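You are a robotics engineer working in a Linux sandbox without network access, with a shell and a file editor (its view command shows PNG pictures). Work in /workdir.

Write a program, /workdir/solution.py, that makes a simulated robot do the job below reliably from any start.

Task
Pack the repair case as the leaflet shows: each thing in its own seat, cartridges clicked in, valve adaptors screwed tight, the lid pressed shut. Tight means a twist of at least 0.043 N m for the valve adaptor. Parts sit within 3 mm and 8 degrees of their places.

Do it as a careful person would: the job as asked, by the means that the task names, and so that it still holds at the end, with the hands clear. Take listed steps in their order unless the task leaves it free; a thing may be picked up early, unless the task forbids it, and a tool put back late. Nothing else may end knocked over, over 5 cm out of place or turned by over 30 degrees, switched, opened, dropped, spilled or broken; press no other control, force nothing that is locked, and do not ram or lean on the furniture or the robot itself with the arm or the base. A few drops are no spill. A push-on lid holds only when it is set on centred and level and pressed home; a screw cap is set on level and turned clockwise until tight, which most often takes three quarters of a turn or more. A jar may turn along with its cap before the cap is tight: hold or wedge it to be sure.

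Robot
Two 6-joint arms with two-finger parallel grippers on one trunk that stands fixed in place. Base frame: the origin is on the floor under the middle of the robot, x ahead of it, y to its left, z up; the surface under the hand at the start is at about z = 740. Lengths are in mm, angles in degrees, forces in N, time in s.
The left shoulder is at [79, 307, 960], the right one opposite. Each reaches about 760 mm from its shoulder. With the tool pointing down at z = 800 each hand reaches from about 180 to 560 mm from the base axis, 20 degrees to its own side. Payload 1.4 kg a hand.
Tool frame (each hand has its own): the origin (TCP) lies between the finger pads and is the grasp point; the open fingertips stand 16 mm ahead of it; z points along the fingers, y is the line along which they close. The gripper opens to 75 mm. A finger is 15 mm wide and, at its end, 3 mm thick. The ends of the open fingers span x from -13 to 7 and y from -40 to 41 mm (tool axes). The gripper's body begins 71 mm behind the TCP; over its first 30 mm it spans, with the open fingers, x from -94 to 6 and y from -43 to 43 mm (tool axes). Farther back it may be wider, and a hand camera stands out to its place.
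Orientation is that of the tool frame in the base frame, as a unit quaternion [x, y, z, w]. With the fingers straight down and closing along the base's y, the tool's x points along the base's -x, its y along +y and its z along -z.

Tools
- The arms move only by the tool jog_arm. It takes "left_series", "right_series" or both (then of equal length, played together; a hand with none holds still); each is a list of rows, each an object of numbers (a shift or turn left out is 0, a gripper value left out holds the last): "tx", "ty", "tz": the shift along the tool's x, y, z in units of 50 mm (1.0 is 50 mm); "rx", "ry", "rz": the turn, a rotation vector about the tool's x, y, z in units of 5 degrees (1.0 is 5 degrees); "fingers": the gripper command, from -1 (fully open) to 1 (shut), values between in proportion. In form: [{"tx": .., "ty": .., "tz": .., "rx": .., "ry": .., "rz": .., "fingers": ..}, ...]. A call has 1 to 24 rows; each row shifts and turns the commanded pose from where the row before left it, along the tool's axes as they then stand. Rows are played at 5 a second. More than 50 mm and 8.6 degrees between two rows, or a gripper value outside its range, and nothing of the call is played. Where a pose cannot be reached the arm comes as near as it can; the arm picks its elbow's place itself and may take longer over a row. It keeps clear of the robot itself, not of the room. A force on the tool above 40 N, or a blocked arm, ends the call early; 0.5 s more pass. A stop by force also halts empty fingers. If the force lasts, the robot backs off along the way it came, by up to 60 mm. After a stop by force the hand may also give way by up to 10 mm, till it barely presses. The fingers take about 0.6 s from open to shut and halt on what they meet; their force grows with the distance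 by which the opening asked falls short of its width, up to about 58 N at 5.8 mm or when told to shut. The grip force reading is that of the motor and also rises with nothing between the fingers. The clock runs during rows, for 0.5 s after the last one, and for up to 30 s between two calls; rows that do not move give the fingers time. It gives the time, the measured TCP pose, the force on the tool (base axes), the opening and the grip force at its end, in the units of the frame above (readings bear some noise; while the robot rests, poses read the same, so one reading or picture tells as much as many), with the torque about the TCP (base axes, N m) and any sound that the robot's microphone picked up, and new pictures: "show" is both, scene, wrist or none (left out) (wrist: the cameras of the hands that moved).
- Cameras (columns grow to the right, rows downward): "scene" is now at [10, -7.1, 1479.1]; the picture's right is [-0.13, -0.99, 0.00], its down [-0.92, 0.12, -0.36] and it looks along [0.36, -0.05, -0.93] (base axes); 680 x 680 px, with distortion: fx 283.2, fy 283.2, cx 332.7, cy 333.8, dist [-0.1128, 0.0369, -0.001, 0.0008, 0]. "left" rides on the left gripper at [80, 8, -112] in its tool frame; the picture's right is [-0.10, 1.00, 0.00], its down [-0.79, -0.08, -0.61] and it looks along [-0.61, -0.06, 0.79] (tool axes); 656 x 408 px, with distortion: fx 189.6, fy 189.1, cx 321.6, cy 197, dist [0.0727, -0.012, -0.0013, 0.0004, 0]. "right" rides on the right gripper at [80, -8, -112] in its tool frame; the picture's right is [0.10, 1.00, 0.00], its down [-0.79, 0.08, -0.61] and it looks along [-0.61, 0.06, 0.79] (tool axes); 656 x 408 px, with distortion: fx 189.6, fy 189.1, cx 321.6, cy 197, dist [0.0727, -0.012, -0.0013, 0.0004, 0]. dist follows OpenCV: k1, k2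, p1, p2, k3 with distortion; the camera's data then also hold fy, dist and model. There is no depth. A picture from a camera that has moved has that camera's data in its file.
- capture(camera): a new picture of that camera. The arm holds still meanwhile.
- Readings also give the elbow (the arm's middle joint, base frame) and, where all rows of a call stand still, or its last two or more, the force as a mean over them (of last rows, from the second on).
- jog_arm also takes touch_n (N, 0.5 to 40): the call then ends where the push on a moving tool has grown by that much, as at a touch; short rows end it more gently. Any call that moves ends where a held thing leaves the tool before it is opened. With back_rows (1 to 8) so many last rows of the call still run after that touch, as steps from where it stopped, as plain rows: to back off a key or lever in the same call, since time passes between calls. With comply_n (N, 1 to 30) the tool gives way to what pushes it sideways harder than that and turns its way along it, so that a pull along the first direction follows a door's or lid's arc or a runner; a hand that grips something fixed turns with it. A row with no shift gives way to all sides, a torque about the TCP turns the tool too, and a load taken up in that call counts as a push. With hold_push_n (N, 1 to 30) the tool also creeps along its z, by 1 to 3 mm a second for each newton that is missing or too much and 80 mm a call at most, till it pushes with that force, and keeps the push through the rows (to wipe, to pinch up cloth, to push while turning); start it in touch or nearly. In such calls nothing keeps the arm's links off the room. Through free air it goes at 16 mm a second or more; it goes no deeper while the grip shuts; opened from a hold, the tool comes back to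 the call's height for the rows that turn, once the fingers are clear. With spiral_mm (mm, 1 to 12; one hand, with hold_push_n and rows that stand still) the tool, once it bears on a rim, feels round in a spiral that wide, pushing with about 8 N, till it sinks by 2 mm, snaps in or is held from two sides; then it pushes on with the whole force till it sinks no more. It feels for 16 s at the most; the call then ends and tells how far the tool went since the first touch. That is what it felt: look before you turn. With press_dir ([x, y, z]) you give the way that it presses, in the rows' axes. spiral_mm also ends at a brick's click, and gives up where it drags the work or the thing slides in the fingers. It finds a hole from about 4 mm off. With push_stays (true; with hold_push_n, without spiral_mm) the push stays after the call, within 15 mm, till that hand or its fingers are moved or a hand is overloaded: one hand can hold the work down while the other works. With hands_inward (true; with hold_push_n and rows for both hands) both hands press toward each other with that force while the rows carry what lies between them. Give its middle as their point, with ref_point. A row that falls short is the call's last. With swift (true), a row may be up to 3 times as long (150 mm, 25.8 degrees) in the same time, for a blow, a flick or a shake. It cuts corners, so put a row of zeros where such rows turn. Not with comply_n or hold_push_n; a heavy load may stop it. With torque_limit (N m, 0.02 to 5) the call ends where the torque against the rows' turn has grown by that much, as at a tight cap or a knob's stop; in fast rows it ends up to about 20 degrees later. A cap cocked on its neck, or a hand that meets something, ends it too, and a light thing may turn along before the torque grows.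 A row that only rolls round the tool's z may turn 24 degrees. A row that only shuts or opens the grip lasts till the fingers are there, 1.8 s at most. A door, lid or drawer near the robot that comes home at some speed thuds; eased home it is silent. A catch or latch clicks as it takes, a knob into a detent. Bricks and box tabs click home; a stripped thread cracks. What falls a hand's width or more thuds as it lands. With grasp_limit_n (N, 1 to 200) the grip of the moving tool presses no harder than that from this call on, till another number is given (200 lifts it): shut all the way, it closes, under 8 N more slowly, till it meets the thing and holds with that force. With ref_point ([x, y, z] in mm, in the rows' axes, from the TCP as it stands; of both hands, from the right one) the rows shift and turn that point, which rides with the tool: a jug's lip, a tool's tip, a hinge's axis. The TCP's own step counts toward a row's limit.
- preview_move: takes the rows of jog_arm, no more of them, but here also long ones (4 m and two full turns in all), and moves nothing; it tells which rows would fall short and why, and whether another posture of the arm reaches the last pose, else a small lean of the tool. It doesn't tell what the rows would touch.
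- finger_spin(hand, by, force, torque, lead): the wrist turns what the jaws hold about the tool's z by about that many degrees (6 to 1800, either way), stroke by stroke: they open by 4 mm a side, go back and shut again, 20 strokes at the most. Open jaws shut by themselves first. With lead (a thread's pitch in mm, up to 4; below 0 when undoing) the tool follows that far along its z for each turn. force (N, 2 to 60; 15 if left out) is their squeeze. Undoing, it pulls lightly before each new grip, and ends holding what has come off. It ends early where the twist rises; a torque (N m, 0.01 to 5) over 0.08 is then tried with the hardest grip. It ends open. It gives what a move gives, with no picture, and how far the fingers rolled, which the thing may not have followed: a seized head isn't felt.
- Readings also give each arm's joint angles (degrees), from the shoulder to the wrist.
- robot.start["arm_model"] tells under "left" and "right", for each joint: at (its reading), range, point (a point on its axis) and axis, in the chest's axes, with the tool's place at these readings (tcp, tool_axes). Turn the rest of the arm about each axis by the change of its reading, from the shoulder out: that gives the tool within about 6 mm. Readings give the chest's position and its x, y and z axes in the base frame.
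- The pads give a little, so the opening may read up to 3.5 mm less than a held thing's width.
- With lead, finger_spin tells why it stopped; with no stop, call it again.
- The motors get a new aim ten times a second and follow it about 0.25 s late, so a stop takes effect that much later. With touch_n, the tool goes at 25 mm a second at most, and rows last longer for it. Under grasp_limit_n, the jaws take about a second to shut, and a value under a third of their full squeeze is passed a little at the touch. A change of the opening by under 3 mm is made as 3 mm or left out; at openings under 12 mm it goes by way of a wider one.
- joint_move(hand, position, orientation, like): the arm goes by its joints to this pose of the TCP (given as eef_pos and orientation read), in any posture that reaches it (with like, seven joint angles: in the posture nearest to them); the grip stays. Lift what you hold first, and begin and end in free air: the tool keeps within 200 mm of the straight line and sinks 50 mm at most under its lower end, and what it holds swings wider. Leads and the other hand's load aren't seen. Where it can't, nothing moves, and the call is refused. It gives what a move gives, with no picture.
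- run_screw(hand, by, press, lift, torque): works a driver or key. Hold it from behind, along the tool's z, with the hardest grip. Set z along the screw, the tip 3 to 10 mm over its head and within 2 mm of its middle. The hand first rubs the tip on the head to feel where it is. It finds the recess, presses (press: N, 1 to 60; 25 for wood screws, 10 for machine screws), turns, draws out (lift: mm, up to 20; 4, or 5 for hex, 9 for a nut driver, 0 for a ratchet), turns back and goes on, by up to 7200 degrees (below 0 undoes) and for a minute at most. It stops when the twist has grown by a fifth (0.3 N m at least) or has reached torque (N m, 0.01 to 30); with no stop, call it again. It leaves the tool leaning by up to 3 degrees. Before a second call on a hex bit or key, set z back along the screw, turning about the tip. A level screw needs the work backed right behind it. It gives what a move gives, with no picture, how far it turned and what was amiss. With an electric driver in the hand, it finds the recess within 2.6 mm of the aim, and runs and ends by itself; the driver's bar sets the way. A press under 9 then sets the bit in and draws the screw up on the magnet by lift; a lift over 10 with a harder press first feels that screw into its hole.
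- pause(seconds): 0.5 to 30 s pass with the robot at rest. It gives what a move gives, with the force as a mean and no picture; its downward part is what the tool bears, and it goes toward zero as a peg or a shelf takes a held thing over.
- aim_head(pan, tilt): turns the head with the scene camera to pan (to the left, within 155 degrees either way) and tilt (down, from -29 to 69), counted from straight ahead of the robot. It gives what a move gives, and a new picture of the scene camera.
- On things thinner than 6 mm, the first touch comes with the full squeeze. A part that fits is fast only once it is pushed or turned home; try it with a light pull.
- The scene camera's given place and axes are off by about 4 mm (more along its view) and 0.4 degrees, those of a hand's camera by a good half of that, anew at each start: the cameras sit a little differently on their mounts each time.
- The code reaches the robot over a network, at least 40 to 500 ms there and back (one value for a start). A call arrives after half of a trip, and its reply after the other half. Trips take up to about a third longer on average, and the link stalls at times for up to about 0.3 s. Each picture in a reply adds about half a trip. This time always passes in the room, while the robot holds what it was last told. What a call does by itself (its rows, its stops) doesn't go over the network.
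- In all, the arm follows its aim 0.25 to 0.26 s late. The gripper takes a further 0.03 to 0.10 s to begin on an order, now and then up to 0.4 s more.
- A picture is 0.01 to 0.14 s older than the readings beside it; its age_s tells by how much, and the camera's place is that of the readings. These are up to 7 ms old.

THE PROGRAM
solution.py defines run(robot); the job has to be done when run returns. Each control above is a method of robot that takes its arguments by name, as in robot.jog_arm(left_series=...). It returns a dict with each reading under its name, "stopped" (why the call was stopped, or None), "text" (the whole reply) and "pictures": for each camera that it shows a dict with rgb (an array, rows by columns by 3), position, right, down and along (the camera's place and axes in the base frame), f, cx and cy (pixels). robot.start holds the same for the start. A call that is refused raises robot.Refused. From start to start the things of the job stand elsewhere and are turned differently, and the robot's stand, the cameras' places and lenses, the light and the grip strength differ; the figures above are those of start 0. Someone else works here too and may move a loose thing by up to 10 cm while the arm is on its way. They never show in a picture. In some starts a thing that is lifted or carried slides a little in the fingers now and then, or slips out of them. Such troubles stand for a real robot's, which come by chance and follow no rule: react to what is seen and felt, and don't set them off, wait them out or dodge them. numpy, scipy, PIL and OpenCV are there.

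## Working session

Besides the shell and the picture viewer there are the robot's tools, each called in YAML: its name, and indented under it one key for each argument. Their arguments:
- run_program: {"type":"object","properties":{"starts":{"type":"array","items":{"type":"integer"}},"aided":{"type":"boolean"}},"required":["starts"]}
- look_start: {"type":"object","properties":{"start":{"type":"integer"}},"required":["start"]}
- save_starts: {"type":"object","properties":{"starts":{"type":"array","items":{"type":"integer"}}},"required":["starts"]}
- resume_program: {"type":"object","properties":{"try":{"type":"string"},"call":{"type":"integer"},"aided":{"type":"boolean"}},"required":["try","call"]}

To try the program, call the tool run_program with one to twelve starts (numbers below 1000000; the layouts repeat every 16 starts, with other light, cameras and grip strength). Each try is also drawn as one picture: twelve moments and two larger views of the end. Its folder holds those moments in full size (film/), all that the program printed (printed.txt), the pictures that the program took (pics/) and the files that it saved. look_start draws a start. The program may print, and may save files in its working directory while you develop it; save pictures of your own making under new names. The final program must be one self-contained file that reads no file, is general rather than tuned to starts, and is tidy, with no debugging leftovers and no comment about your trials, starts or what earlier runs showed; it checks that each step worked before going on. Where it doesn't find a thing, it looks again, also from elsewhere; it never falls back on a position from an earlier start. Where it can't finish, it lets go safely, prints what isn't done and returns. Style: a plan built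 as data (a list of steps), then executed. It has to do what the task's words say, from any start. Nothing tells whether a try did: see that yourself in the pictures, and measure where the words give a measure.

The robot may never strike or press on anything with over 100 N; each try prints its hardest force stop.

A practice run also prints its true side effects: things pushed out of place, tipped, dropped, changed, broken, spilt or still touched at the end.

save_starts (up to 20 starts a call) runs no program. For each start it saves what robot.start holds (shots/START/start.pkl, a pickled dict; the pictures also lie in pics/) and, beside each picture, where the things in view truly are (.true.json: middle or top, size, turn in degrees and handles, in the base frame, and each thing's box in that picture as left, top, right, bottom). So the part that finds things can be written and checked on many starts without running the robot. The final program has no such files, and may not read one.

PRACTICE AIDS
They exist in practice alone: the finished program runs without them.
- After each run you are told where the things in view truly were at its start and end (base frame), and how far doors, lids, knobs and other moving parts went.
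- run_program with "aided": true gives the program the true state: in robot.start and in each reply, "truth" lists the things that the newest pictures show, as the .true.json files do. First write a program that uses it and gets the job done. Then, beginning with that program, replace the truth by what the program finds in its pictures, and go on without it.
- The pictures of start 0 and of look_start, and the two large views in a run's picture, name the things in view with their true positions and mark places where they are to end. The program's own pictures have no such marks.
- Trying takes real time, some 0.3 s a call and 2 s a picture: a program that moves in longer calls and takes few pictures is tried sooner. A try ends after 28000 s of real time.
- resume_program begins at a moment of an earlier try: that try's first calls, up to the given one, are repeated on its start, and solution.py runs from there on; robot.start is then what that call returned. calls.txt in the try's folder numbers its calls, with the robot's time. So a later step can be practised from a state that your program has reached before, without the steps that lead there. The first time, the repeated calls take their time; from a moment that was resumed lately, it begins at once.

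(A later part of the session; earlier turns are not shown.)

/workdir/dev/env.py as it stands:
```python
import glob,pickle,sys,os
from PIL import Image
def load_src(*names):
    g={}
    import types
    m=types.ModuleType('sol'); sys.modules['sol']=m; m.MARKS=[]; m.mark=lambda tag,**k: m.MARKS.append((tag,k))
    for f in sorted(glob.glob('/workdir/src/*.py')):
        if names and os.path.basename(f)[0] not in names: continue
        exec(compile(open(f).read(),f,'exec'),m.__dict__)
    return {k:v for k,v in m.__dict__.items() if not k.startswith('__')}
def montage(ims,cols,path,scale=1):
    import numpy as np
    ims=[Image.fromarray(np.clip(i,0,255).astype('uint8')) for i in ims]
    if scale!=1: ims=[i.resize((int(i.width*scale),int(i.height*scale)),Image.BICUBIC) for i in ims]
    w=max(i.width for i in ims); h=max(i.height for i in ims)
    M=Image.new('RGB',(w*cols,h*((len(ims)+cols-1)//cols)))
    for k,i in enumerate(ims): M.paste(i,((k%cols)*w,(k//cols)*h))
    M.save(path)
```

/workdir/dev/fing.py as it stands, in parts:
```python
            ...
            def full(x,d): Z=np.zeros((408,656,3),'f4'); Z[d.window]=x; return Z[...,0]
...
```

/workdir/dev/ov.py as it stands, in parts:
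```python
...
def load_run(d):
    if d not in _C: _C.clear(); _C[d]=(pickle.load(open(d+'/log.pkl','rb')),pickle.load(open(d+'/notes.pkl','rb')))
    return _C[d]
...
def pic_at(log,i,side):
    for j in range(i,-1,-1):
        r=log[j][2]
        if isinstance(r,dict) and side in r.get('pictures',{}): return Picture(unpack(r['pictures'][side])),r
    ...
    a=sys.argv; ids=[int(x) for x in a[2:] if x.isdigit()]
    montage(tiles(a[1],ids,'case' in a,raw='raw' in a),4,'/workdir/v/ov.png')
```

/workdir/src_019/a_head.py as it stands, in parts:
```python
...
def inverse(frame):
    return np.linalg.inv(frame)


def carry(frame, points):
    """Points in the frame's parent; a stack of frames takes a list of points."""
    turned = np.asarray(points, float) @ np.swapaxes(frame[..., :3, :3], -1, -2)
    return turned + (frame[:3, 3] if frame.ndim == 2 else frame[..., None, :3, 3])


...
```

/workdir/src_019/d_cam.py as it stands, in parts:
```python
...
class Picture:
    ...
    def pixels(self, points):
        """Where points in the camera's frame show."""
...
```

```bash
cd /workdir/dev; for s in 0 9 7; do python3 show.py ../runs/024_start$s "lid" | sed 's/| over[^|]*//g; s/| held[^|]*//g; s/| thing[^|]*//g; s/| strays[^|]*//g; s/| pin[^|]*//g; s/| lid[0-9][^|]*//g' | cut -c1-3000; done
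```

```text
begin1094 kind=press on lid | pull1094 kind=lid cost=14.7 tilt=48 way=-129 -15.8 elbow=52 | rest1104 off=12.3 -6.3 6.2 kind=lid score=1.0 | pulled1108 share=1.0 off=22 1.7 13.5 kind=lid score=1.0 | follow1111 score=.7 change=-1.1 3.2 -.0 -.0 .0 .5 | plan1111 kind=lid cost=14.9 side=right tilt=30 | touch1117 rise=-2.7 elbow=55 lean=30 | shut1126 opening=13.5 off=.1 .2 tips=36 | plan1134 kind=lid cost=1.4 side=right direct tilt=.0 | touch1140 rise=-1.3 elbow=84 lean=.2 finely | shut1145 opening=13.5 off=-.5 .2 tips=36 | load1148 0.75 [.7 .9 -.1 -.0 .0 .2] | shoved1158 depth=4.7 went=1.3 3.3 1.4 past=-.4 -1.4 corner=-1.0 1.0 | case1160 0.61 [1.3 -.5 .0 1.6 .5 .1] | sunk1160 elbow=95 lean=1.5 gaps=-5.9 -2.3 off=-4.1 1.5 4.3 -.9 -.2 -.2 | shoved1177 depth=5.6 went=3.4 3.0 2.0 past=.5 -1.9 corner=-1.0 1.0 | case1179 0.60 [.4 -.3 -.4 .4 -.0 .0] | sunk1179 elbow=98 lean=2.0 gaps=-3.9 -1.1 off=-5.8 3.7 5.9 .5 .3 -.0 | shoved1200 depth=5.1 went=4.9 4.7 2.9 past=1.1 -1.5 corner=-1.0 1.0 | case1202 0.59 [.7 .1 -.9 -.2 -.2 .3] | sunk1202 elbow=98 lean=2.3 gaps=-5.3 -.9 off=-5.3 4.4 5.3 1.2 .2 -.1 | trouble1213 why=the lid does not go into its seat | follow1223 score=.7 change=-3.1 1.0 -.0 -.0 .0 -.1 | plan1223 kind=lid cost=5.4 side=right direct tilt=7.5 | touch1230 rise=.0 elbow=105 lean=7.4 finely | shut1233 opening=13.8 off=-.1 -.0 tips=36 | load1236 0.77 [-1.6 -1.0 .0 .0 -.0 .2] | shoved1246 depth=4.1 went=5.5 3.4 2.0 past=3.3 .6 corner=-1.0 1.0 | case1248 0.56 [.6 .8 -1.2 1.2 -.2 -.2] | sunk1248 elbow=90 lean=5.0 gaps=-.4 7.9 off=-5.5 3.1 12.1 -.1 -1.6 .5 | case1250 0.56 [-1.1 -.1 4.3 .3 1.7 .7] | shoved1259 depth=2.4 went=6.2 5.9 3.5 past=3.5 2.8 corner=-1.0 1.0 | case1261 0.55 [.5 .4 -1.7 .6 -.1 -.1] | sunk1261 elbow=91 lean=3.4 gaps=-2.7 14.3 off=-8.9 3.2 14.2 .0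 3.4 .2 | shoved1273 depth=1.2 went=6.6 4.6 3.5 past=4.7 1.7 corner=-1.0 1.0 | case1275 0.62 [-2.2 1.1 -.4 .6 .2 -.0] | sunk1275 elbow=91 lean=5.8 gaps=-12.1 .1 off=-.0 .6 2.4 -.8 -2.0 .4 | 

begin1177 kind=press on lid | plan1177 kind=lid cost=15.0 side=right tilt=30 | touch1184 rise=-2.0 elbow=55 lean=30 | shut1190 opening=13.7 off=-.0 .0 tips=35 | plan1197 kind=lid cost=1.6 side=right direct tilt=.0 | touch1203 rise=-.9 elbow=72 lean=.1 finely | shut1211 opening=13.7 off=.6 .3 tips=35 | load1214 0.83 [.4 .4 .0 -.0 .0 .4] | shoved1224 depth=4.6 went=5.2 4.7 3.4 past=2.5 .8 corner=-1.0 1.0 | sunk1226 elbow=85 lean=1.3 gaps=-1.6 6.7 off=-3.6 8.9 11.0 1.2 -1.0 .5 | shoved1234 depth=4.9 went=5.5 6.0 3.9 past=2.8 1.9 corner=-1.0 1.0 | sunk1236 elbow=86 lean=2.0 gaps=-2.5 5.3 off=-5.1 8.6 9.8 1.7 -.5 .3 | shoved1247 depth=6.5 went=6.2 6.3 4.0 past=2.6 .7 corner=-1.0 1.0 | case1249 0.64 [-.0 .2 -.4 .4 -.2 -.1] | sunk1249 elbow=87 lean=.8 gaps=-6.0 -5.2 off=-1.4 1.1 2.8 -.2 .0 .1 | 

begin1188 kind=press on lid | plan1188 kind=lid cost=2.7 side=right direct tilt=.0 | touch1194 rise=-3.0 elbow=87 lean=.4 finely | shut1198 opening=13.6 off=-.3 -.3 tips=36 | load1201 0.80 [.3 -.9 -.1 -.0 -.0 .0] | shoved1211 depth=5.4 went=6.8 3.4 4.1 past=.6 3.9 corner=-1.0 -1.0 | case1213 0.63 [-.0 .1 -.5 -.6 .1 -.1] | sunk1213 elbow=60 lean=.8 gaps=-5.2 7.3 off=1.6 -7.9 9.4 .6 -2.2 .3 | shoved1222 depth=5.7 went=5.5 2.0 3.1 past=1.5 1.4 corner=-1.0 -1.0 | case1224 0.55 [-.6 -.7 .6 1.1 .7 .1] | sunk1224 elbow=59 lean=1.7 gaps=-12.7 -1.7 off=-.3 -.4 1.2 -.7 -1.8 .1 | 
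```

```bash
cd /workdir/dev; python3 show.py ../runs/024_start14 "lid" | sed 's/| held[^|]*//g; s/| thing[^|]*//g; s/| strays[^|]*//g; s/| pin[^|]*//g; s/ score=/ /g; s/change=//g' | cut -c1-5200
```

```text
begin1518 kind=press on lid | plan1518 kind=lid cost=18.8 side=right tilt=45 | touch1525 rise=-4.4 elbow=49 lean=47 | shut1531 opening=13.7 off=-.2 -1.1 tips=37 | plan1538 kind=lid cost=1.6 side=right direct tilt=.0 | touch1544 rise=-.4 elbow=73 lean=.2 finely | shut1547 opening=13.7 off=.3 .4 tips=35 | load1550 0.77 [.6 .6 -.0 -.0 .0 .2] | lid1552 87 -1.5 .1 2.1 | over1552 gap=34 .0 4.9 .0 .6 -2.0 -.2 lean=1.3 rough | lid1554 88 -1.6 .1 2.1 | over1554 gap=15.2 .0 1.8 .0 .4 1.0 .3 lean=1.2 | shoved1561 depth=5.5 went=-.5 2.3 .9 past=-1.6 -.8 corner=1.0 -1.0 | case1563 0.70 [2.4 -.1 -.5 -1.4 -.5 -.3] | lid1563 84 -2.2 1.2 2.2 | sunk1563 elbow=97 lean=.7 gaps=-5.4 4.2 off=-3.2 .7 7.8 .5 1.6 .6 | lid1565 85 -2.7 .1 3.3 | over1565 gap=19.2 .0 2.1 .0 7.1 -1.1 -.0 lean=2.5 rough | lid1567 85 -2.1 2.0 2.0 | over1567 gap=18.2 .0 1.9 .0 1.1 -.6 .0 lean=1.7 rough | lid1569 84 -2.3 2.3 2.2 | over1569 gap=12.8 .0 1.7 .0 .9 1.5 -.1 lean=.8 | shoved1575 depth=1.8 went=6.6 5.3 3.9 past=4.0 3.8 corner=1.0 -1.0 | lid1577 86 -2.1 1.8 1.9 | sunk1577 elbow=97 lean=2.4 gaps=1.9 6.6 off=6.6 -7.5 12.6 -1.0 -.4 .3 | lid1579 85 -2.0 .4 2.5 | over1579 gap=13.8 .0 1.4 .0 13.3 3.4 .3 lean=.1 rough | lid1581 86 -2.3 2.1 2.2 | over1581 gap=17.4 .0 1.9 .0 -.8 3.2 -.0 lean=2.5 rough | lid1583 85 -2.2 1.9 2.1 | over1583 gap=15.2 .0 1.8 .0 -.5 1.1 .2 lean=.8 | shoved1593 depth=2.8 went=3.5 4.8 2.4 past=6.8 2.8 corner=1.0 -1.0 | lid1595 88 -2.5 .0 2.9 | sunk1595 elbow=98 lean=2.5 gaps=-1.9 8.3 off=8.3 -8.8 11.6 -1.8 1.0 -.3 | lid1597 86 -1.9 -.5 2.4 | over1597 gap=10.4 .0 1.6 .0 13.6 5.5 .4 lean=3.7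 rough | lid1599 87 -2.3 .1 2.8 | over1599 gap=16.9 .0 1.8 .0 1.2 .6 .2 lean=1.0 | shoved1610 depth=-.6 went=1.3 2.1 1.1 past=5.3 1.8 corner=1.0 -1.0 | lid1612 87 -1.8 -.5 2.3 | sunk1612 elbow=97 lean=3.5 gaps=.7 9.6 off=10.6 -12.5 13.5 -1.2 -1.1 .1 | lid1614 86 -1.7 -.7 2.3 | over1614 gap=9.7 .0 1.5 .0 13.9 4.7 -.0 lean=2.3 rough | lid1616 87 -2.2 .1 2.6 | over1616 gap=22 .0 2.4 .0 2.6 .9 -.0 lean=1.0 rough | lid1618 88 -2.2 .2 2.6 | over1618 gap=20 .0 2.5 .0 5.1 1.9 .3 lean=.9 rough | lid1620 88 -1.7 .2 2.1 | over1620 gap=18.1 .0 2.1 .0 4.7 1.6 .2 lean=1.0 | lid1627 88 -1.4 -.0 1.8 | over1627 gap=17.6 .0 2.1 .0 2.8 2.1 -.2 lean=.3 | lid1634 88 -1.3 -.1 1.7 | over1634 gap=17.3 .0 2.1 .0 2.2 1.0 .1 lean=.5 | lid1641 88 -1.3 -.0 1.8 | over1641 gap=17.1 .0 2.1 .0 1.6 1.5 .0 lean=.3 | lid1648 88 -1.4 .1 1.7 | over1648 gap=17.5 .0 2.3 .0 1.7 2.7 -.0 lean=.8 | trouble1654 why=the lid cannot be brought over its seat | follow1664 .5 22 -3.5 -.0 .0 -.0 .3 | plan1664 kind=lid cost=8.6 side=right direct tilt=.0 | touch1670 rise=-2.3 elbow=73 lean=.3 finely | shut1673 opening=13.7 off=-.1 -.7 tips=35 | load1676 0.76 [.5 .6 -.0 -.0 .0 .3] | lid1678 86 -2.2 .8 2.3 | over1678 gap=27 .0 4.1 .0 2.6 -2.0 .6 lean=3.0 rough | lid1680 86 -2.3 .9 2.4 | over1680 gap=15.1 .0 1.7 .0 -.5 1.9 -.1 lean=2.4 rough | lid1682 87 -2.0 .7 2.3 | over1682 gap=14.6 .0 1.7 .0 -.1 1.4 .3 lean=1.1 | shoved1688 depth=3.0 went=3.5 4.4 2.4 past=1.4 .9 corner=1.0 -1.0 | lid1690 87 -2.0 .6 2.3 | sunk1690 elbow=97 lean=2.8 gaps=3.6 8.4 off=3.4 -8.7 14.4 -1.1 -.3 -.3 | lid1692 87 -1.4 .0 1.9 | over1692 gap=9.6 .0 1.5 .0 10.9 2.2 -.2 lean=3.7 rough | lid1694 87 -2.0 .6 2.4 | over1694 gap=14.9 .0 1.7 .0 -1.6 -.5 .2 lean=1.7 | shoved1701 depth=2.8 went=2.1 1.7 1.4 past=-.3 -1.0 corner=1.0 -1.0 | lid1703 87 -1.2 .1 1.6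 | sunk1703 elbow=96 lean=2.3 gaps=3.6 8.6 off=2.0 -11.0 14.5 -.9 -.5 -.1 | lid1705 87 -1.1 -.2 1.6 | over1705 gap=10.6 .0 1.5 .0 11.1 .5 -.2 lean=3.0 rough | lid1707 87 -1.7 .4 2.0 | over1707 gap=15.5 .0 1.7 .0 -.8 -.6 -.3 lean=2.3 rough | lid1709 87 -1.9 .5 2.2 | over1709 gap=11.9 .0 1.6 .0 -.8 -.9 .2 lean=.3 | shoved1715 depth=.6 went=-.8 2.4 .5 past=.3 -1.5 corner=1.0 -1.0 | lid1717 87 -.9 -.4 1.4 | sunk1717 elbow=96 lean=2.5 gaps=1.8 9.0 off=1.3 -11.4 13.8 -1.0 -.9 .3 | lid1719 86 -.8 -.5 1.2 | over1719 gap=10.8 .0 1.6 .0 10.8 1.0 .6 lean=3.0 rough | lid1721 87 -1.4 .2 1.8 | over1721 gap=15.7 .0 1.9 .0 -.3 1.0 -.2 lean=1.8 rough | lid1723 87 -1.6 .3 2.0 | over1723 gap=10.6 .0 1.6 .0 .7 1.5 .3 lean=1.1 | shoved1729 depth=2.5 went=3.7 3.6 2.2 past=4.0 2.7 corner=1.0 -1.0 | lid1731 87 -1.2 -.3 1.6 | sunk1731 elbow=97 lean=3.1 gaps=2.0 11.3 off=10.9 -12.3 15.0 -1.5 -1.0 .3 | lid1733 85 -1.2 -.4 1.8 | over1733 gap=11.3 .0 1.8 .0 14.8 4.7 .1 lean=2.0 rough | lid1735 88 -2.1 .3 2.4 | over1735 gap=14.2 .0 1.7 .0 -.4 .6 .2 lean=1.5 rough | lid1737 88 -2.1 .4 2.5 | over1737 gap=13.7 .0 1.7 .0 -.3 -.1 .3 lean=.3 | shoved1743 depth=-.4 went=.2 2.3 .8 past=3.4 -.2 corner=1.0 -1.0 | lid1745 87 -1.9 .1 2.3 | sunk1745 elbow=99 lean=1.5 gaps=-3.0 6.8 off=6.1 -5.9 10.3 -1.1 1.3 .8 | lid1747 85 -1.8 -.1 2.4 | over1747 gap=11.3 .0 1.7 .0 11.1 4.1 .6 lean=3.2 rough | lid1749 88 -2.3 .6 2.7 | over1749 gap=21 .0 2.3 .0 3.8 1.3 -.2 lean=.8 rough | lid1751 87 -2.4 .6 2.8 | over1751 gap=17.8 .0 2.3 .0 5.2 1.7 .2 lean=1.5 rough | lid1753 88 -2.2 .4 2.7 | over1753 gap=19.0 .0 2.0 .0 5.2 2.8 .0 lean=.3 | lid1760 88 -1.5 .0 2.0 | over1760 gap=17.2 .0 2.0 .0 1.7 -.1 -.0 lean=.5 | shoved1771 depth=-4.5 went=-.4 1.1 .9 past=1.7 7.1 corner=1.0 -1.0 | lid1773 85 .3 -.4 .1 | sunk1773 elbow=99 lean=3.4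 gaps=2.
```

```bash
cd /workdir/dev; cat ../src/f_case.py | sed -n 1,60p; python3 - <<'E'
from ov import *
log,notes=load_run('../runs/024_start0')
for i in (1148,1150,1160,1179,1275):
    r=log[i][2]; print(i,[t for t in r.get('truth',[]) if 'lid' in t['name'] or 'case' in t['name']], len(r.get('truth',[])))
E
```

```text
# ---------------------------------------------------------------- the case

CASE_HALF = (144.0, 87.0)
FLOOR, WALL_TOP, WALL_THICK = 6.0, 14.4, 2.8
CASE_GREY, BLACK = (130, 130, 130), (42, 42, 42)
LEVER_SEATS = [(-75.9, -1.9), (-75.9, 29.1), (-75.9, 60.0)]
CLIP_XS, CLIP_YS = (24.1, 60.1), (57.3, 19.2)
PAD_SEATS = [(36.1, -49.9), (62.0, -49.9)]
CELL_SEATS = [(117.8, 63.9), (117.8, 37.0)]
STUDS = [(120.6, 7.7), (120.6, -22.9)]
TAPE_SEAT, TIN_SEAT, KEY_SEAT = (-107.8, -50.8), (-51.9, -50.9), (-1.85, -53.8)
HEAD_SEAT, GLUE_SEAT, CHALK_SEAT = (91.9, -20.9), (93.0, -59.9), (123.9, -61.9)


def case_mesh():
    def ring(place, inner, top, thick=2.6):
        return tube(inner, inner + thick, (FLOOR, top), CASE_GREY).moved(shift(*place))

    half_x, half_y = (half - WALL_THICK for half in CASE_HALF)
    wall = fence(half_x, half_y, WALL_THICK, (1.5, WALL_TOP), CASE_GREY)
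    inner = (np.abs(wall.quads[..., :2]).max(1) < [half_x + 0.1, half_y + 0.1]).all(1)
    wall.quads[inner, :, 2] = np.maximum(wall.quads[inner, :, 2], FLOOR)
    clip = joined([box((-3.6, 3.6), ys, (FLOOR, top), BLACK)
                   for ys, top in (((-12.15, 12.15), 7.6), ((12.15, 14.05), 21.6), ((-14.05, -12.15), 21.6))])
    parts = [wall, ring(TAPE_SEAT, 0, 15.6, 10.9), ring(TIN_SEAT, 19.6, 10.5), ring(KEY_SEAT, 0, 19.8, 3.7),
             ring(HEAD_SEAT, 9.7, 13.1), ring(GLUE_SEAT, 10.6, 13.0)]
    parts += [fence(52.7, 8.7, 2.55, (FLOOR, 10.1), CASE_GREY).moved(shift(*seat)) for seat in LEVER_SEATS]
    parts += [fence(6.25, 21.85, 2.55, (FLOOR, 10.5), CASE_GREY).moved(shift(*seat)) for seat in PAD_SEATS]
    parts += [clip.moved(shift(x, y)) for x in CLIP_XS for y in CLIP_YS]
    parts += [ring(seat, 6.75, 15.0) for seat in (*CELL_SEATS, CHALK_SEAT)]
    parts += [ring(seat, 0, 8.5, 5.5) for seat in STUDS]
    parts += [tube(0, 2.35, (8.5, 17.5), (165, 165, 165)).moved(shift(*seat)) for seat in STUDS]
    mesh = joined(parts)
    return mesh.only(mesh.normals[:, 2] > -0.5)


def stamp(heights, mesh, corner, scale=1, base=0.0):
    """Raise a map of heights to the top of a mesh. Rows run along y and columns along x."""
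    tops = mesh.quads[..., 2].max(1) - base
    faces = np.flatnonzero(mesh.normals[:, 2] > 0.05)
    layer = np.zeros_like(heights)
    for face in faces[np.argsort(tops[faces])]:
        outline = np.rint((mesh.quads[face, :, :2] - corner) * scale * 16).astype(np.int32)
        cv2.fillConvexPoly(layer, outline, float(tops[face]), cv2.LINE_8, 4)
    np.maximum(heights, layer, out=heights)


def case_painter(mesh):
    """A function that paints the case on the bench, with its floor darker near the ribs."""
    corner, heights = np.array([-160, -100]), np.zeros((800, 1280), np.float32)
    stamp(heights, mesh, corner, 4, FLOOR)
    shade = np.exp(-0.35 * cv2.GaussianBlur(np.minimum(heights / 4, 1), (0, 0), 12)
                   - 0.55 * cv2.GaussianBlur(np.minimum(heights / 12, 1), (0, 0), 17))
    sight_lines = {}

    def paint(picture, view, margin):
        drawing = draw(picture, mesh.moved(view), margin)
        if drawing is None:
            return None
        lens = picture.matrix.tobytes()
1148 [{'name': 'repair case', 'centre': [450.0, -204.0, 751.0], 'size': [288.0, 174.0, 22.0], 'yaw': -91.0, 'tilt': 0, 'foot_top_z': [740.0, 762.0]}] 16
1150 [{'name': 'repair case', 'centre': [450.0, -204.0, 751.0], 'size': [288.0, 174.0, 22.0], 'yaw': -91.0, 'tilt': 0, 'foot_top_z': [740.0, 762.0]}] 16
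1160 [{'name': 'repair case', 'centre': [450.0, -204.0, 751.0], 'size': [288.0, 174.0, 22.0], 'yaw': -91.0, 'tilt': 0, 'foot_top_z': [740.0, 762.0]}] 16
1179 [{'name': 'repair case', 'centre': [451.0, -203.0, 751.0], 'size': [288.0, 174.0, 22.0], 'yaw': -91.0, 'tilt': 0, 'foot_top_z': [740.0, 762.0]}] 16
1275 [{'name': 'repair case', 'centre': [451.0, -201.0, 751.0], 'size': [288.0, 174.0, 22.0], 'yaw': -91.0, 'tilt': 0, 'foot_top_z': [740.0, 762.0]}] 16
```

```bash
cd /workdir/dev; cat > lv.py <<'E'
from ov import *
d=sys.argv[1]; ids=[int(x) for x in sys.argv[2:]]
log,notes=load_run(d); out=[]
def wire(img,P,frame,half,z,col,Z,lo):
    c=np.array([[1,1],[1,-1],[-1,-1],[-1,1],[1,1]])*half
    for a,b in zip(c,c[1:]):
        p=np.column_stack([np.linspace(a,b,24),np.full(24,z)]); q=carry(inverse(P.camera)@frame,p); ok=q[:,2]>20
        for u in ((P.pixels(q[ok])-lo+0.5)*Z-0.5): cv2.circle(img,(int(u[0]),int(u[1])),1,col,-1)
for t,i,k in notes:
    if t=='held' and i in ids:
        P,r=pic_at(log,i,k['side']); P.camera=k['camera']; Z=2; lo=np.array([0,0])
        img=cv2.resize(P.rgb[:270],None,fx=Z,fy=Z,interpolation=cv2.INTER_CUBIC); img=np.clip((img-30)*1.9,0,255).astype(np.uint8).copy()
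        wire(img,P,k['found'],(140.5,83.5),0,(255,0,255),Z,lo); wire(img,P,k['found'],(140.5,83.5),35,(255,255,0),Z,lo); wire(img,P,k['case'],(144,87),14.4,(0,255,255),Z,lo)
        cv2.putText(img,str(i),(3,13),0,0.5,(255,255,0),1); out.append(img)
montage(out,1,'/workdir/v/ov.png')
E
python3 lv.py ../runs/024_start0 1160 1275
```

```text
(no output)
```

View /workdir/v/ov.png

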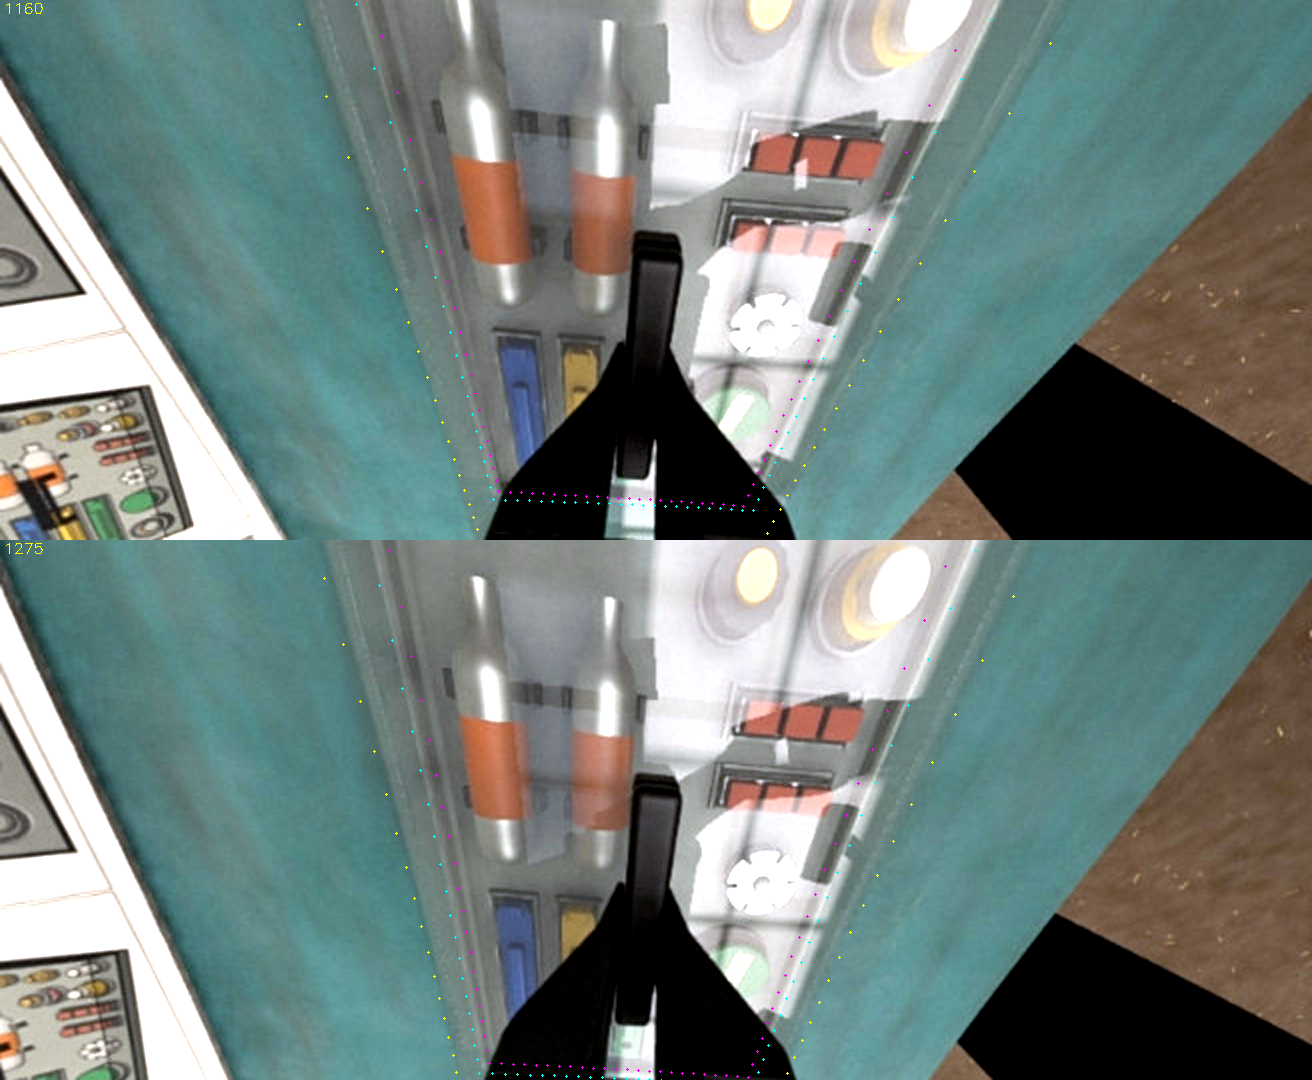

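```bash
cd /workdir/dev; F='s/| over[^|]*//g; s/| strays[^|]*//g; s/| pin[^|]*//g; s/ score=1.0//g; s/ kind=[a-z]* [a-z]*//g'; python3 show.py ../runs/024_start9 "yellow" | sed "$F; s/| held[^|]*//g; s/| thing[^|]*//g" | cut -c1-1800;  python3 show.py ../runs/024_start7 "cell 1" | sed "$F; s/| thing[^|]*//g" | cut -c1-2500; python3 show.py ../runs/024_start14 "blue" "key" | sed "$F; s/| held[^|]*//g" | cut -c1-4200
```

```text
begin137 yellow lever | plan137 cost=10.7 side=left tilt=.0 | touch145 rise=3.0 elbow=104 lean=.5 | shut147 opening=15.1 off=-2.2 .5 tips=-.1 | plan155 cost=1.8 side=right direct tilt=.0 | touch164 rise=-.0 elbow=86 lean=.1 finely | shut175 opening=6.8 off=1.8 .1 tips=6.7 | load178 0.80 [-.1 -.1 .1 -.0 .0 .2] | shoved185 depth=1.1 went=4.9 3.6 -.6 past=2.9 1.8 corner=-1.0 -1.0 | sunk187 elbow=67 lean=.9 gaps=-1.7 -.4 off=-3.0 -2.4 3.0 .0 -.7 -.1 | shoved197 depth=1.1 went=5.1 3.6 -.5 past=3.1 2.6 corner=-1.0 -1.0 | sunk199 elbow=67 lean=1.4 gaps=-2.3 .0 off=-3.2 -2.6 3.0 .1 -1.3 .9 | shoved207 depth=1.8 went=3.3 4.5 -.7 past=-.2 4.9 corner=-1.0 -1.0 | sunk209 elbow=69 lean=.5 gaps=-1.2 -.7 off=-.2 -6.5 3.1 -.3 -.3 .8 | shoved221 depth=1.5 went=4.3 2.8 -.3 past=2.9 .7 corner=-1.0 -1.0 | sunk223 elbow=66 lean=1.0 gaps=-1.9 -.3 off=-2.9 -2.4 3.0 -.1 -.9 -.3 | shoved231 depth=1.8 went=3.6 3.0 -.5 past=.9 1.1 corner=-1.0 -1.0 | sunk233 elbow=67 lean=.3 gaps=-6.0 -5.8 off=-1.2 -.9 -1.8 -.2 -.0 .2 | packed236 score=.6 off=-.1 .1 -.1 | 

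begin897 lamp cell 1 | plan897 cost=1.7 side=left direct tilt=.0 | touch906 rise=-2.9 elbow=143 lean=1.0 finely | shut908 opening=10.7 off=.7 5.7 tips=-.2 | load911 0.67 [-.1 .1 -.0 .0 .0 -.0] | held916 0.65 | held923 0.69 | held926 0.70 | sunk926 elbow=56 lean=1.2 gaps=-1.2 -1.0 off=-.5 -.5 7.9 -.3 .9 .1 | held928 0.65 | held931 0.53 | sunk931 elbow=56 lean=1.3 gaps=3.0 3.1 off=1.2 1.1 12.0 .4 .5 .1 | held933 0.78 | held936 0.72 | held938 0.63 | sunk938 elbow=56 lean=.6 gaps=-3.1 -3.0 off=.7 .3 6.0 -.4 .4 .2 | held940 0.58 | held946 0.65 | held948 0.55 | sunk948 elbow=56 lean=.9 gaps=.1 .2 off=.2 -.9 9.2 -.4 .7 .2 | held950 0.70 | held954 0.55 | sunk954 elbow=56 lean=1.2 gaps=2.8 2.9 off=.7 1.9 11.9 .4 .5 .2 | held956 0.72 | held959 0.58 | held967 0.59 | sunk967 elbow=57 lean=.6 gaps=-2.9 -2.8 off=-.0 -.4 6.2 -.4 .4 .2 | held969 0.59 | held977 0.48 | sunk977 elbow=56 lean=1.0 gaps=2.8 2.9 off=3.0 2.1 11.8 .3 -.3 .2 | held979 0.54 | held986 0.47 | held988 0.49 | sunk988 elbow=56 lean=.8 gaps=-2.8 -2.6 off=-.7 .5 6.3 -.4 .6 .2 | trouble989 why=the lamp cell does not go into its seat | follow999 score=.7 change=-1.7 -1.7 .1 .0 .0 .1 | plan999 cost=1.8 side=left direct tilt=.0 | touch1006 rise=1.7 elbow=66 lean=.2 finely | shut1009 opening=10.7 off=-.8 -.1 tips=11.1 | load1012 0.68 [-.2 .4 -.0 -.0 -.0 .0] | held1015 0.61 | held1019 0.68 | held1021 0.49 | sunk1021 elbow=73 lean=.7 gaps=-11.4 -11.3 off=.3 -.3 -2.3 .1 -.2 -.2 | packed1024 score=.6 off=-.2 1.9 .4 | 

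begin409 blue lever | plan409 cost=24 side=left tilt=15.0 | thing414 0.75 [-1.8 10.3 2.4 .0 .0 1.1] | touch417 rise=-1.3 elbow=92 lean=15.2 | thing418 0.45 [-.9 .8 1.2 .0 .0 .2] | shut419 opening=14.9 off=-1.2 -.6 tips=-.1 | plan426 cost=11.3 side=right direct tilt=15.0 | thing431 0.67 [4.8 .8 -.8 .0 -.0 -.5] | touch434 rise=-4.1 elbow=47 lean=16.3 finely | thing435 0.37 [-.8 1.4 -3.2 -.0 -.0 .3] | trouble435 why=the blue lever is not where it was | follow440 score=.9 change=-1.5 -3.6 -.1 .1 -.0 -.2 | plan443 cost=18.7 side=right direct tilt=15.0 | thing448 0.61 [5.2 -.5 2.0 .0 -.0 -.9] | touch451 rise=-1.5 elbow=47 lean=15.6 finely | thing452 0.33 [3.5 -.6 4.4 .0 .0 .4] | trouble452 why=the blue lever is not where it was | follow457 score=.9 change=-1.0 .9 -.1 .1 -.0 .1 | plan484 cost=17.3 side=right tilt=23 | thing487 0.73 [5.0 3.1 2.3 -.0 -.0 -.8] | trouble490 why=the fingers came down on something | follow495 score=.9 change=.2 -3.6 -.1 .1 -.0 -.0 | plan497 cost=24 side=right tilt=30 | thing501 0.74 [5.8 -.7 1.8 -.0 -.0 -1.0] | touch504 rise=-5.1 elbow=44 lean=30 | thing505 0.65 [2.0 -.1 -3.3 -.0 -.0 .1] | shut511 opening=14.9 off=1.1 4.2 tips=-1.2 | plan518 cost=2.2 side=right direct tilt=.0 | thing520 0.61 [5.2 2.2 -2.5 .0 .0 .2] | touch523 rise=-.3 elbow=56 lean=.1 finely | thing524 0.72 [1.0 1.0 -2.2 -.0 .0 -.1] | shut534 opening=7.0 off=.6 -2.2 tips=4.6 | load537 0.67 [1.4 .7 -.0 -.0 .0 -.2] | shoved548 depth=.4 went=3.4 3.4 -.7 past=.4 -1.5 corner=-1.0 1.0 | sunk550 elbow=128 lean=1.0 gaps=-3.1 -2.4 off=.3 -.2 1.4 .7 -.3 .1 | shoved559 depth=1.4 went=2.0 2.8 -.5 past=-.6 .8 corner=-1.0 1.0 | sunk561 elbow=129 lean=.8 gaps=-3.1 -2.7 off=.4 -.1 1.2 -.1 -.3 -.2 | shoved571 depth=1.0 went=2.6 2.0 -.5 past=.5 -.5 corner=-1.0 1.0 | sunk573 elbow=129 lean=.7 gaps=-3.0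 -2.6 off=.3 -.1 1.3 .2 -.2 .3 | shoved579 depth=1.2 went=.2 2.0 -.3 past=-.7 .5 corner=-1.0 1.0 | sunk581 elbow=129 lean=.8 gaps=-3.1 -2.5 off=.5 -.1 1.3 .0 -.3 -.2 | shoved588 depth=1.3 went=2.5 2.4 -.5 past=-.4 .1 corner=-1.0 1.0 | sunk590 elbow=129 lean=.5 gaps=-2.7 -2.7 off=.3 -.2 1.4 .2 .0 .2 | shoved604 depth=.8 went=3.1 2.7 -.5 past=.4 -1.0 corner=-1.0 1.0 | sunk606 elbow=128 lean=.6 gaps=-2.8 -2.7 off=.3 -.2 1.3 .4 -.0 .1 | shoved613 depth=1.2 went=3.2 1.6 -.1 past=-.5 -1.4 corner=-1.0 1.0 | sunk615 elbow=128 lean=1.1 gaps=-3.2 -2.3 off=.4 .2 1.4 .5 -.4 .9 | shoved625 depth=1.8 went=.1 .6 .0 past=1.1 .5 corner=-1.0 1.0 | sunk627 elbow=129 lean=.8 gaps=-2.8 -2.3 off=.4 -.2 1.5 .2 -.2 -.7 | trouble628 why=the blue lever does not go into its seat | follow638 score=.9 change=-1.0 -3.7 -.1 .1 -.0 -.3 | plan638 cost=9.3 side=right direct tilt=.0 | thing641 0.68 [2.0 -1.9 .6 -.0 .0 -.0] | touch644 rise=.9 elbow=57 lean=.7 finely | thing645 0.73 [-.8 1.7 1.1 -.0 .0 .3] | shut655 opening=7.0 off=-.7 1.9 tips=7.3 | load658 0.61 [-.9 -.5 .1 .0 -.0 -.0] | shoved667 depth=1.1 went=3.3 2.6 -.5 past=1.3 .7 corner=-1.0 1.0 | sunk669 elbow=129 lean=.9 gaps=-6.4 -6.0 off=-1.4 .1 -2.1 -.3 .2 .3 | packed672 score=.5 off=2.0 .2 3.9 | 
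begin747 spoke key | plan747 cost=10.4 side=left tilt=.0 | thing751 0.78 [-4.5 5.7 .9 .0 -.0 .0] | touch754 rise=3.2 elbow=90 lean=.4 | thing755 0.69 [-.5 -3.6 4.0 .0 .0 .0] | shut756 opening=28 off=-1.9 -1.4 tips=-.0 | plan764 cost=1.7 side=right direct tilt=.0 | thing770 0.74 [6.0 5.2 5.0 .0 .0 -.0] | touch773 rise=-6.3 elbow=78 lean=1.5 finely | thing774 0.71 [-2.3 2.5 -2.6 .0 .0 .0] | shut781 opening=28 off=-.0 -.0 tips=3.7 | load784 0.67 [-.7 .7 -.0 .0 -.0 .0] | sunk799 elbow=81 lean=1.7 gaps=6.5 6.8 off=-3.8 -1.4 20 -.6 -.3 -.1 | sunk806 elbow=82 lean=2.2 gaps=6.3 6.9 off=-3.0 -1.5 20 -1.2 -.4 -.3 | sunk819 elbow=81 lean=2.5 gaps=6.0 6.8 off=-1.3 -1.5 20 -1.2 -.8 -.3 | sunk828 elbow=82 lean=2.0 gaps=6.1 6.6 off=-4.2 -2.0 20 -1.1 -.0 -.2 | sunk836 elbow=81 lean=1.5 gaps=-3.1 -2.8 off=-3.7 4.0 10.8 .2 -.7 -.5 | load840 0.20 [-1.7 2.1 -.8 -.0 .0 -.0] | trouble840 why=the spoke key has slipped in the fingers | follow850 score=.8 change=-1.8 -2.0 -.1 .1 -.0 -.1 | plan850 cost=1.9 side=right direct tilt=.0 | thing854 0.74 [-1.1 2.6 2.7 -.0 -.0 .0] | touch857 rise=-.6 elbow=63 lean=.3 finely | thing858 0.66 [-1.7 .7 2.9 .0 -.0 .0] | shut862 opening=28 off=.7 .6 tips=4.8 | load865 0.36 [-.3 .4 -.0 -.0 -.0 .0] | sunk872 elbow=83 lean=.6 gaps=-14.9 -14.3 off=.2 -.4 -.8 -.8 .8 .3 | packed875 score=.6 off=.1 -.7 -.3 | 
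```

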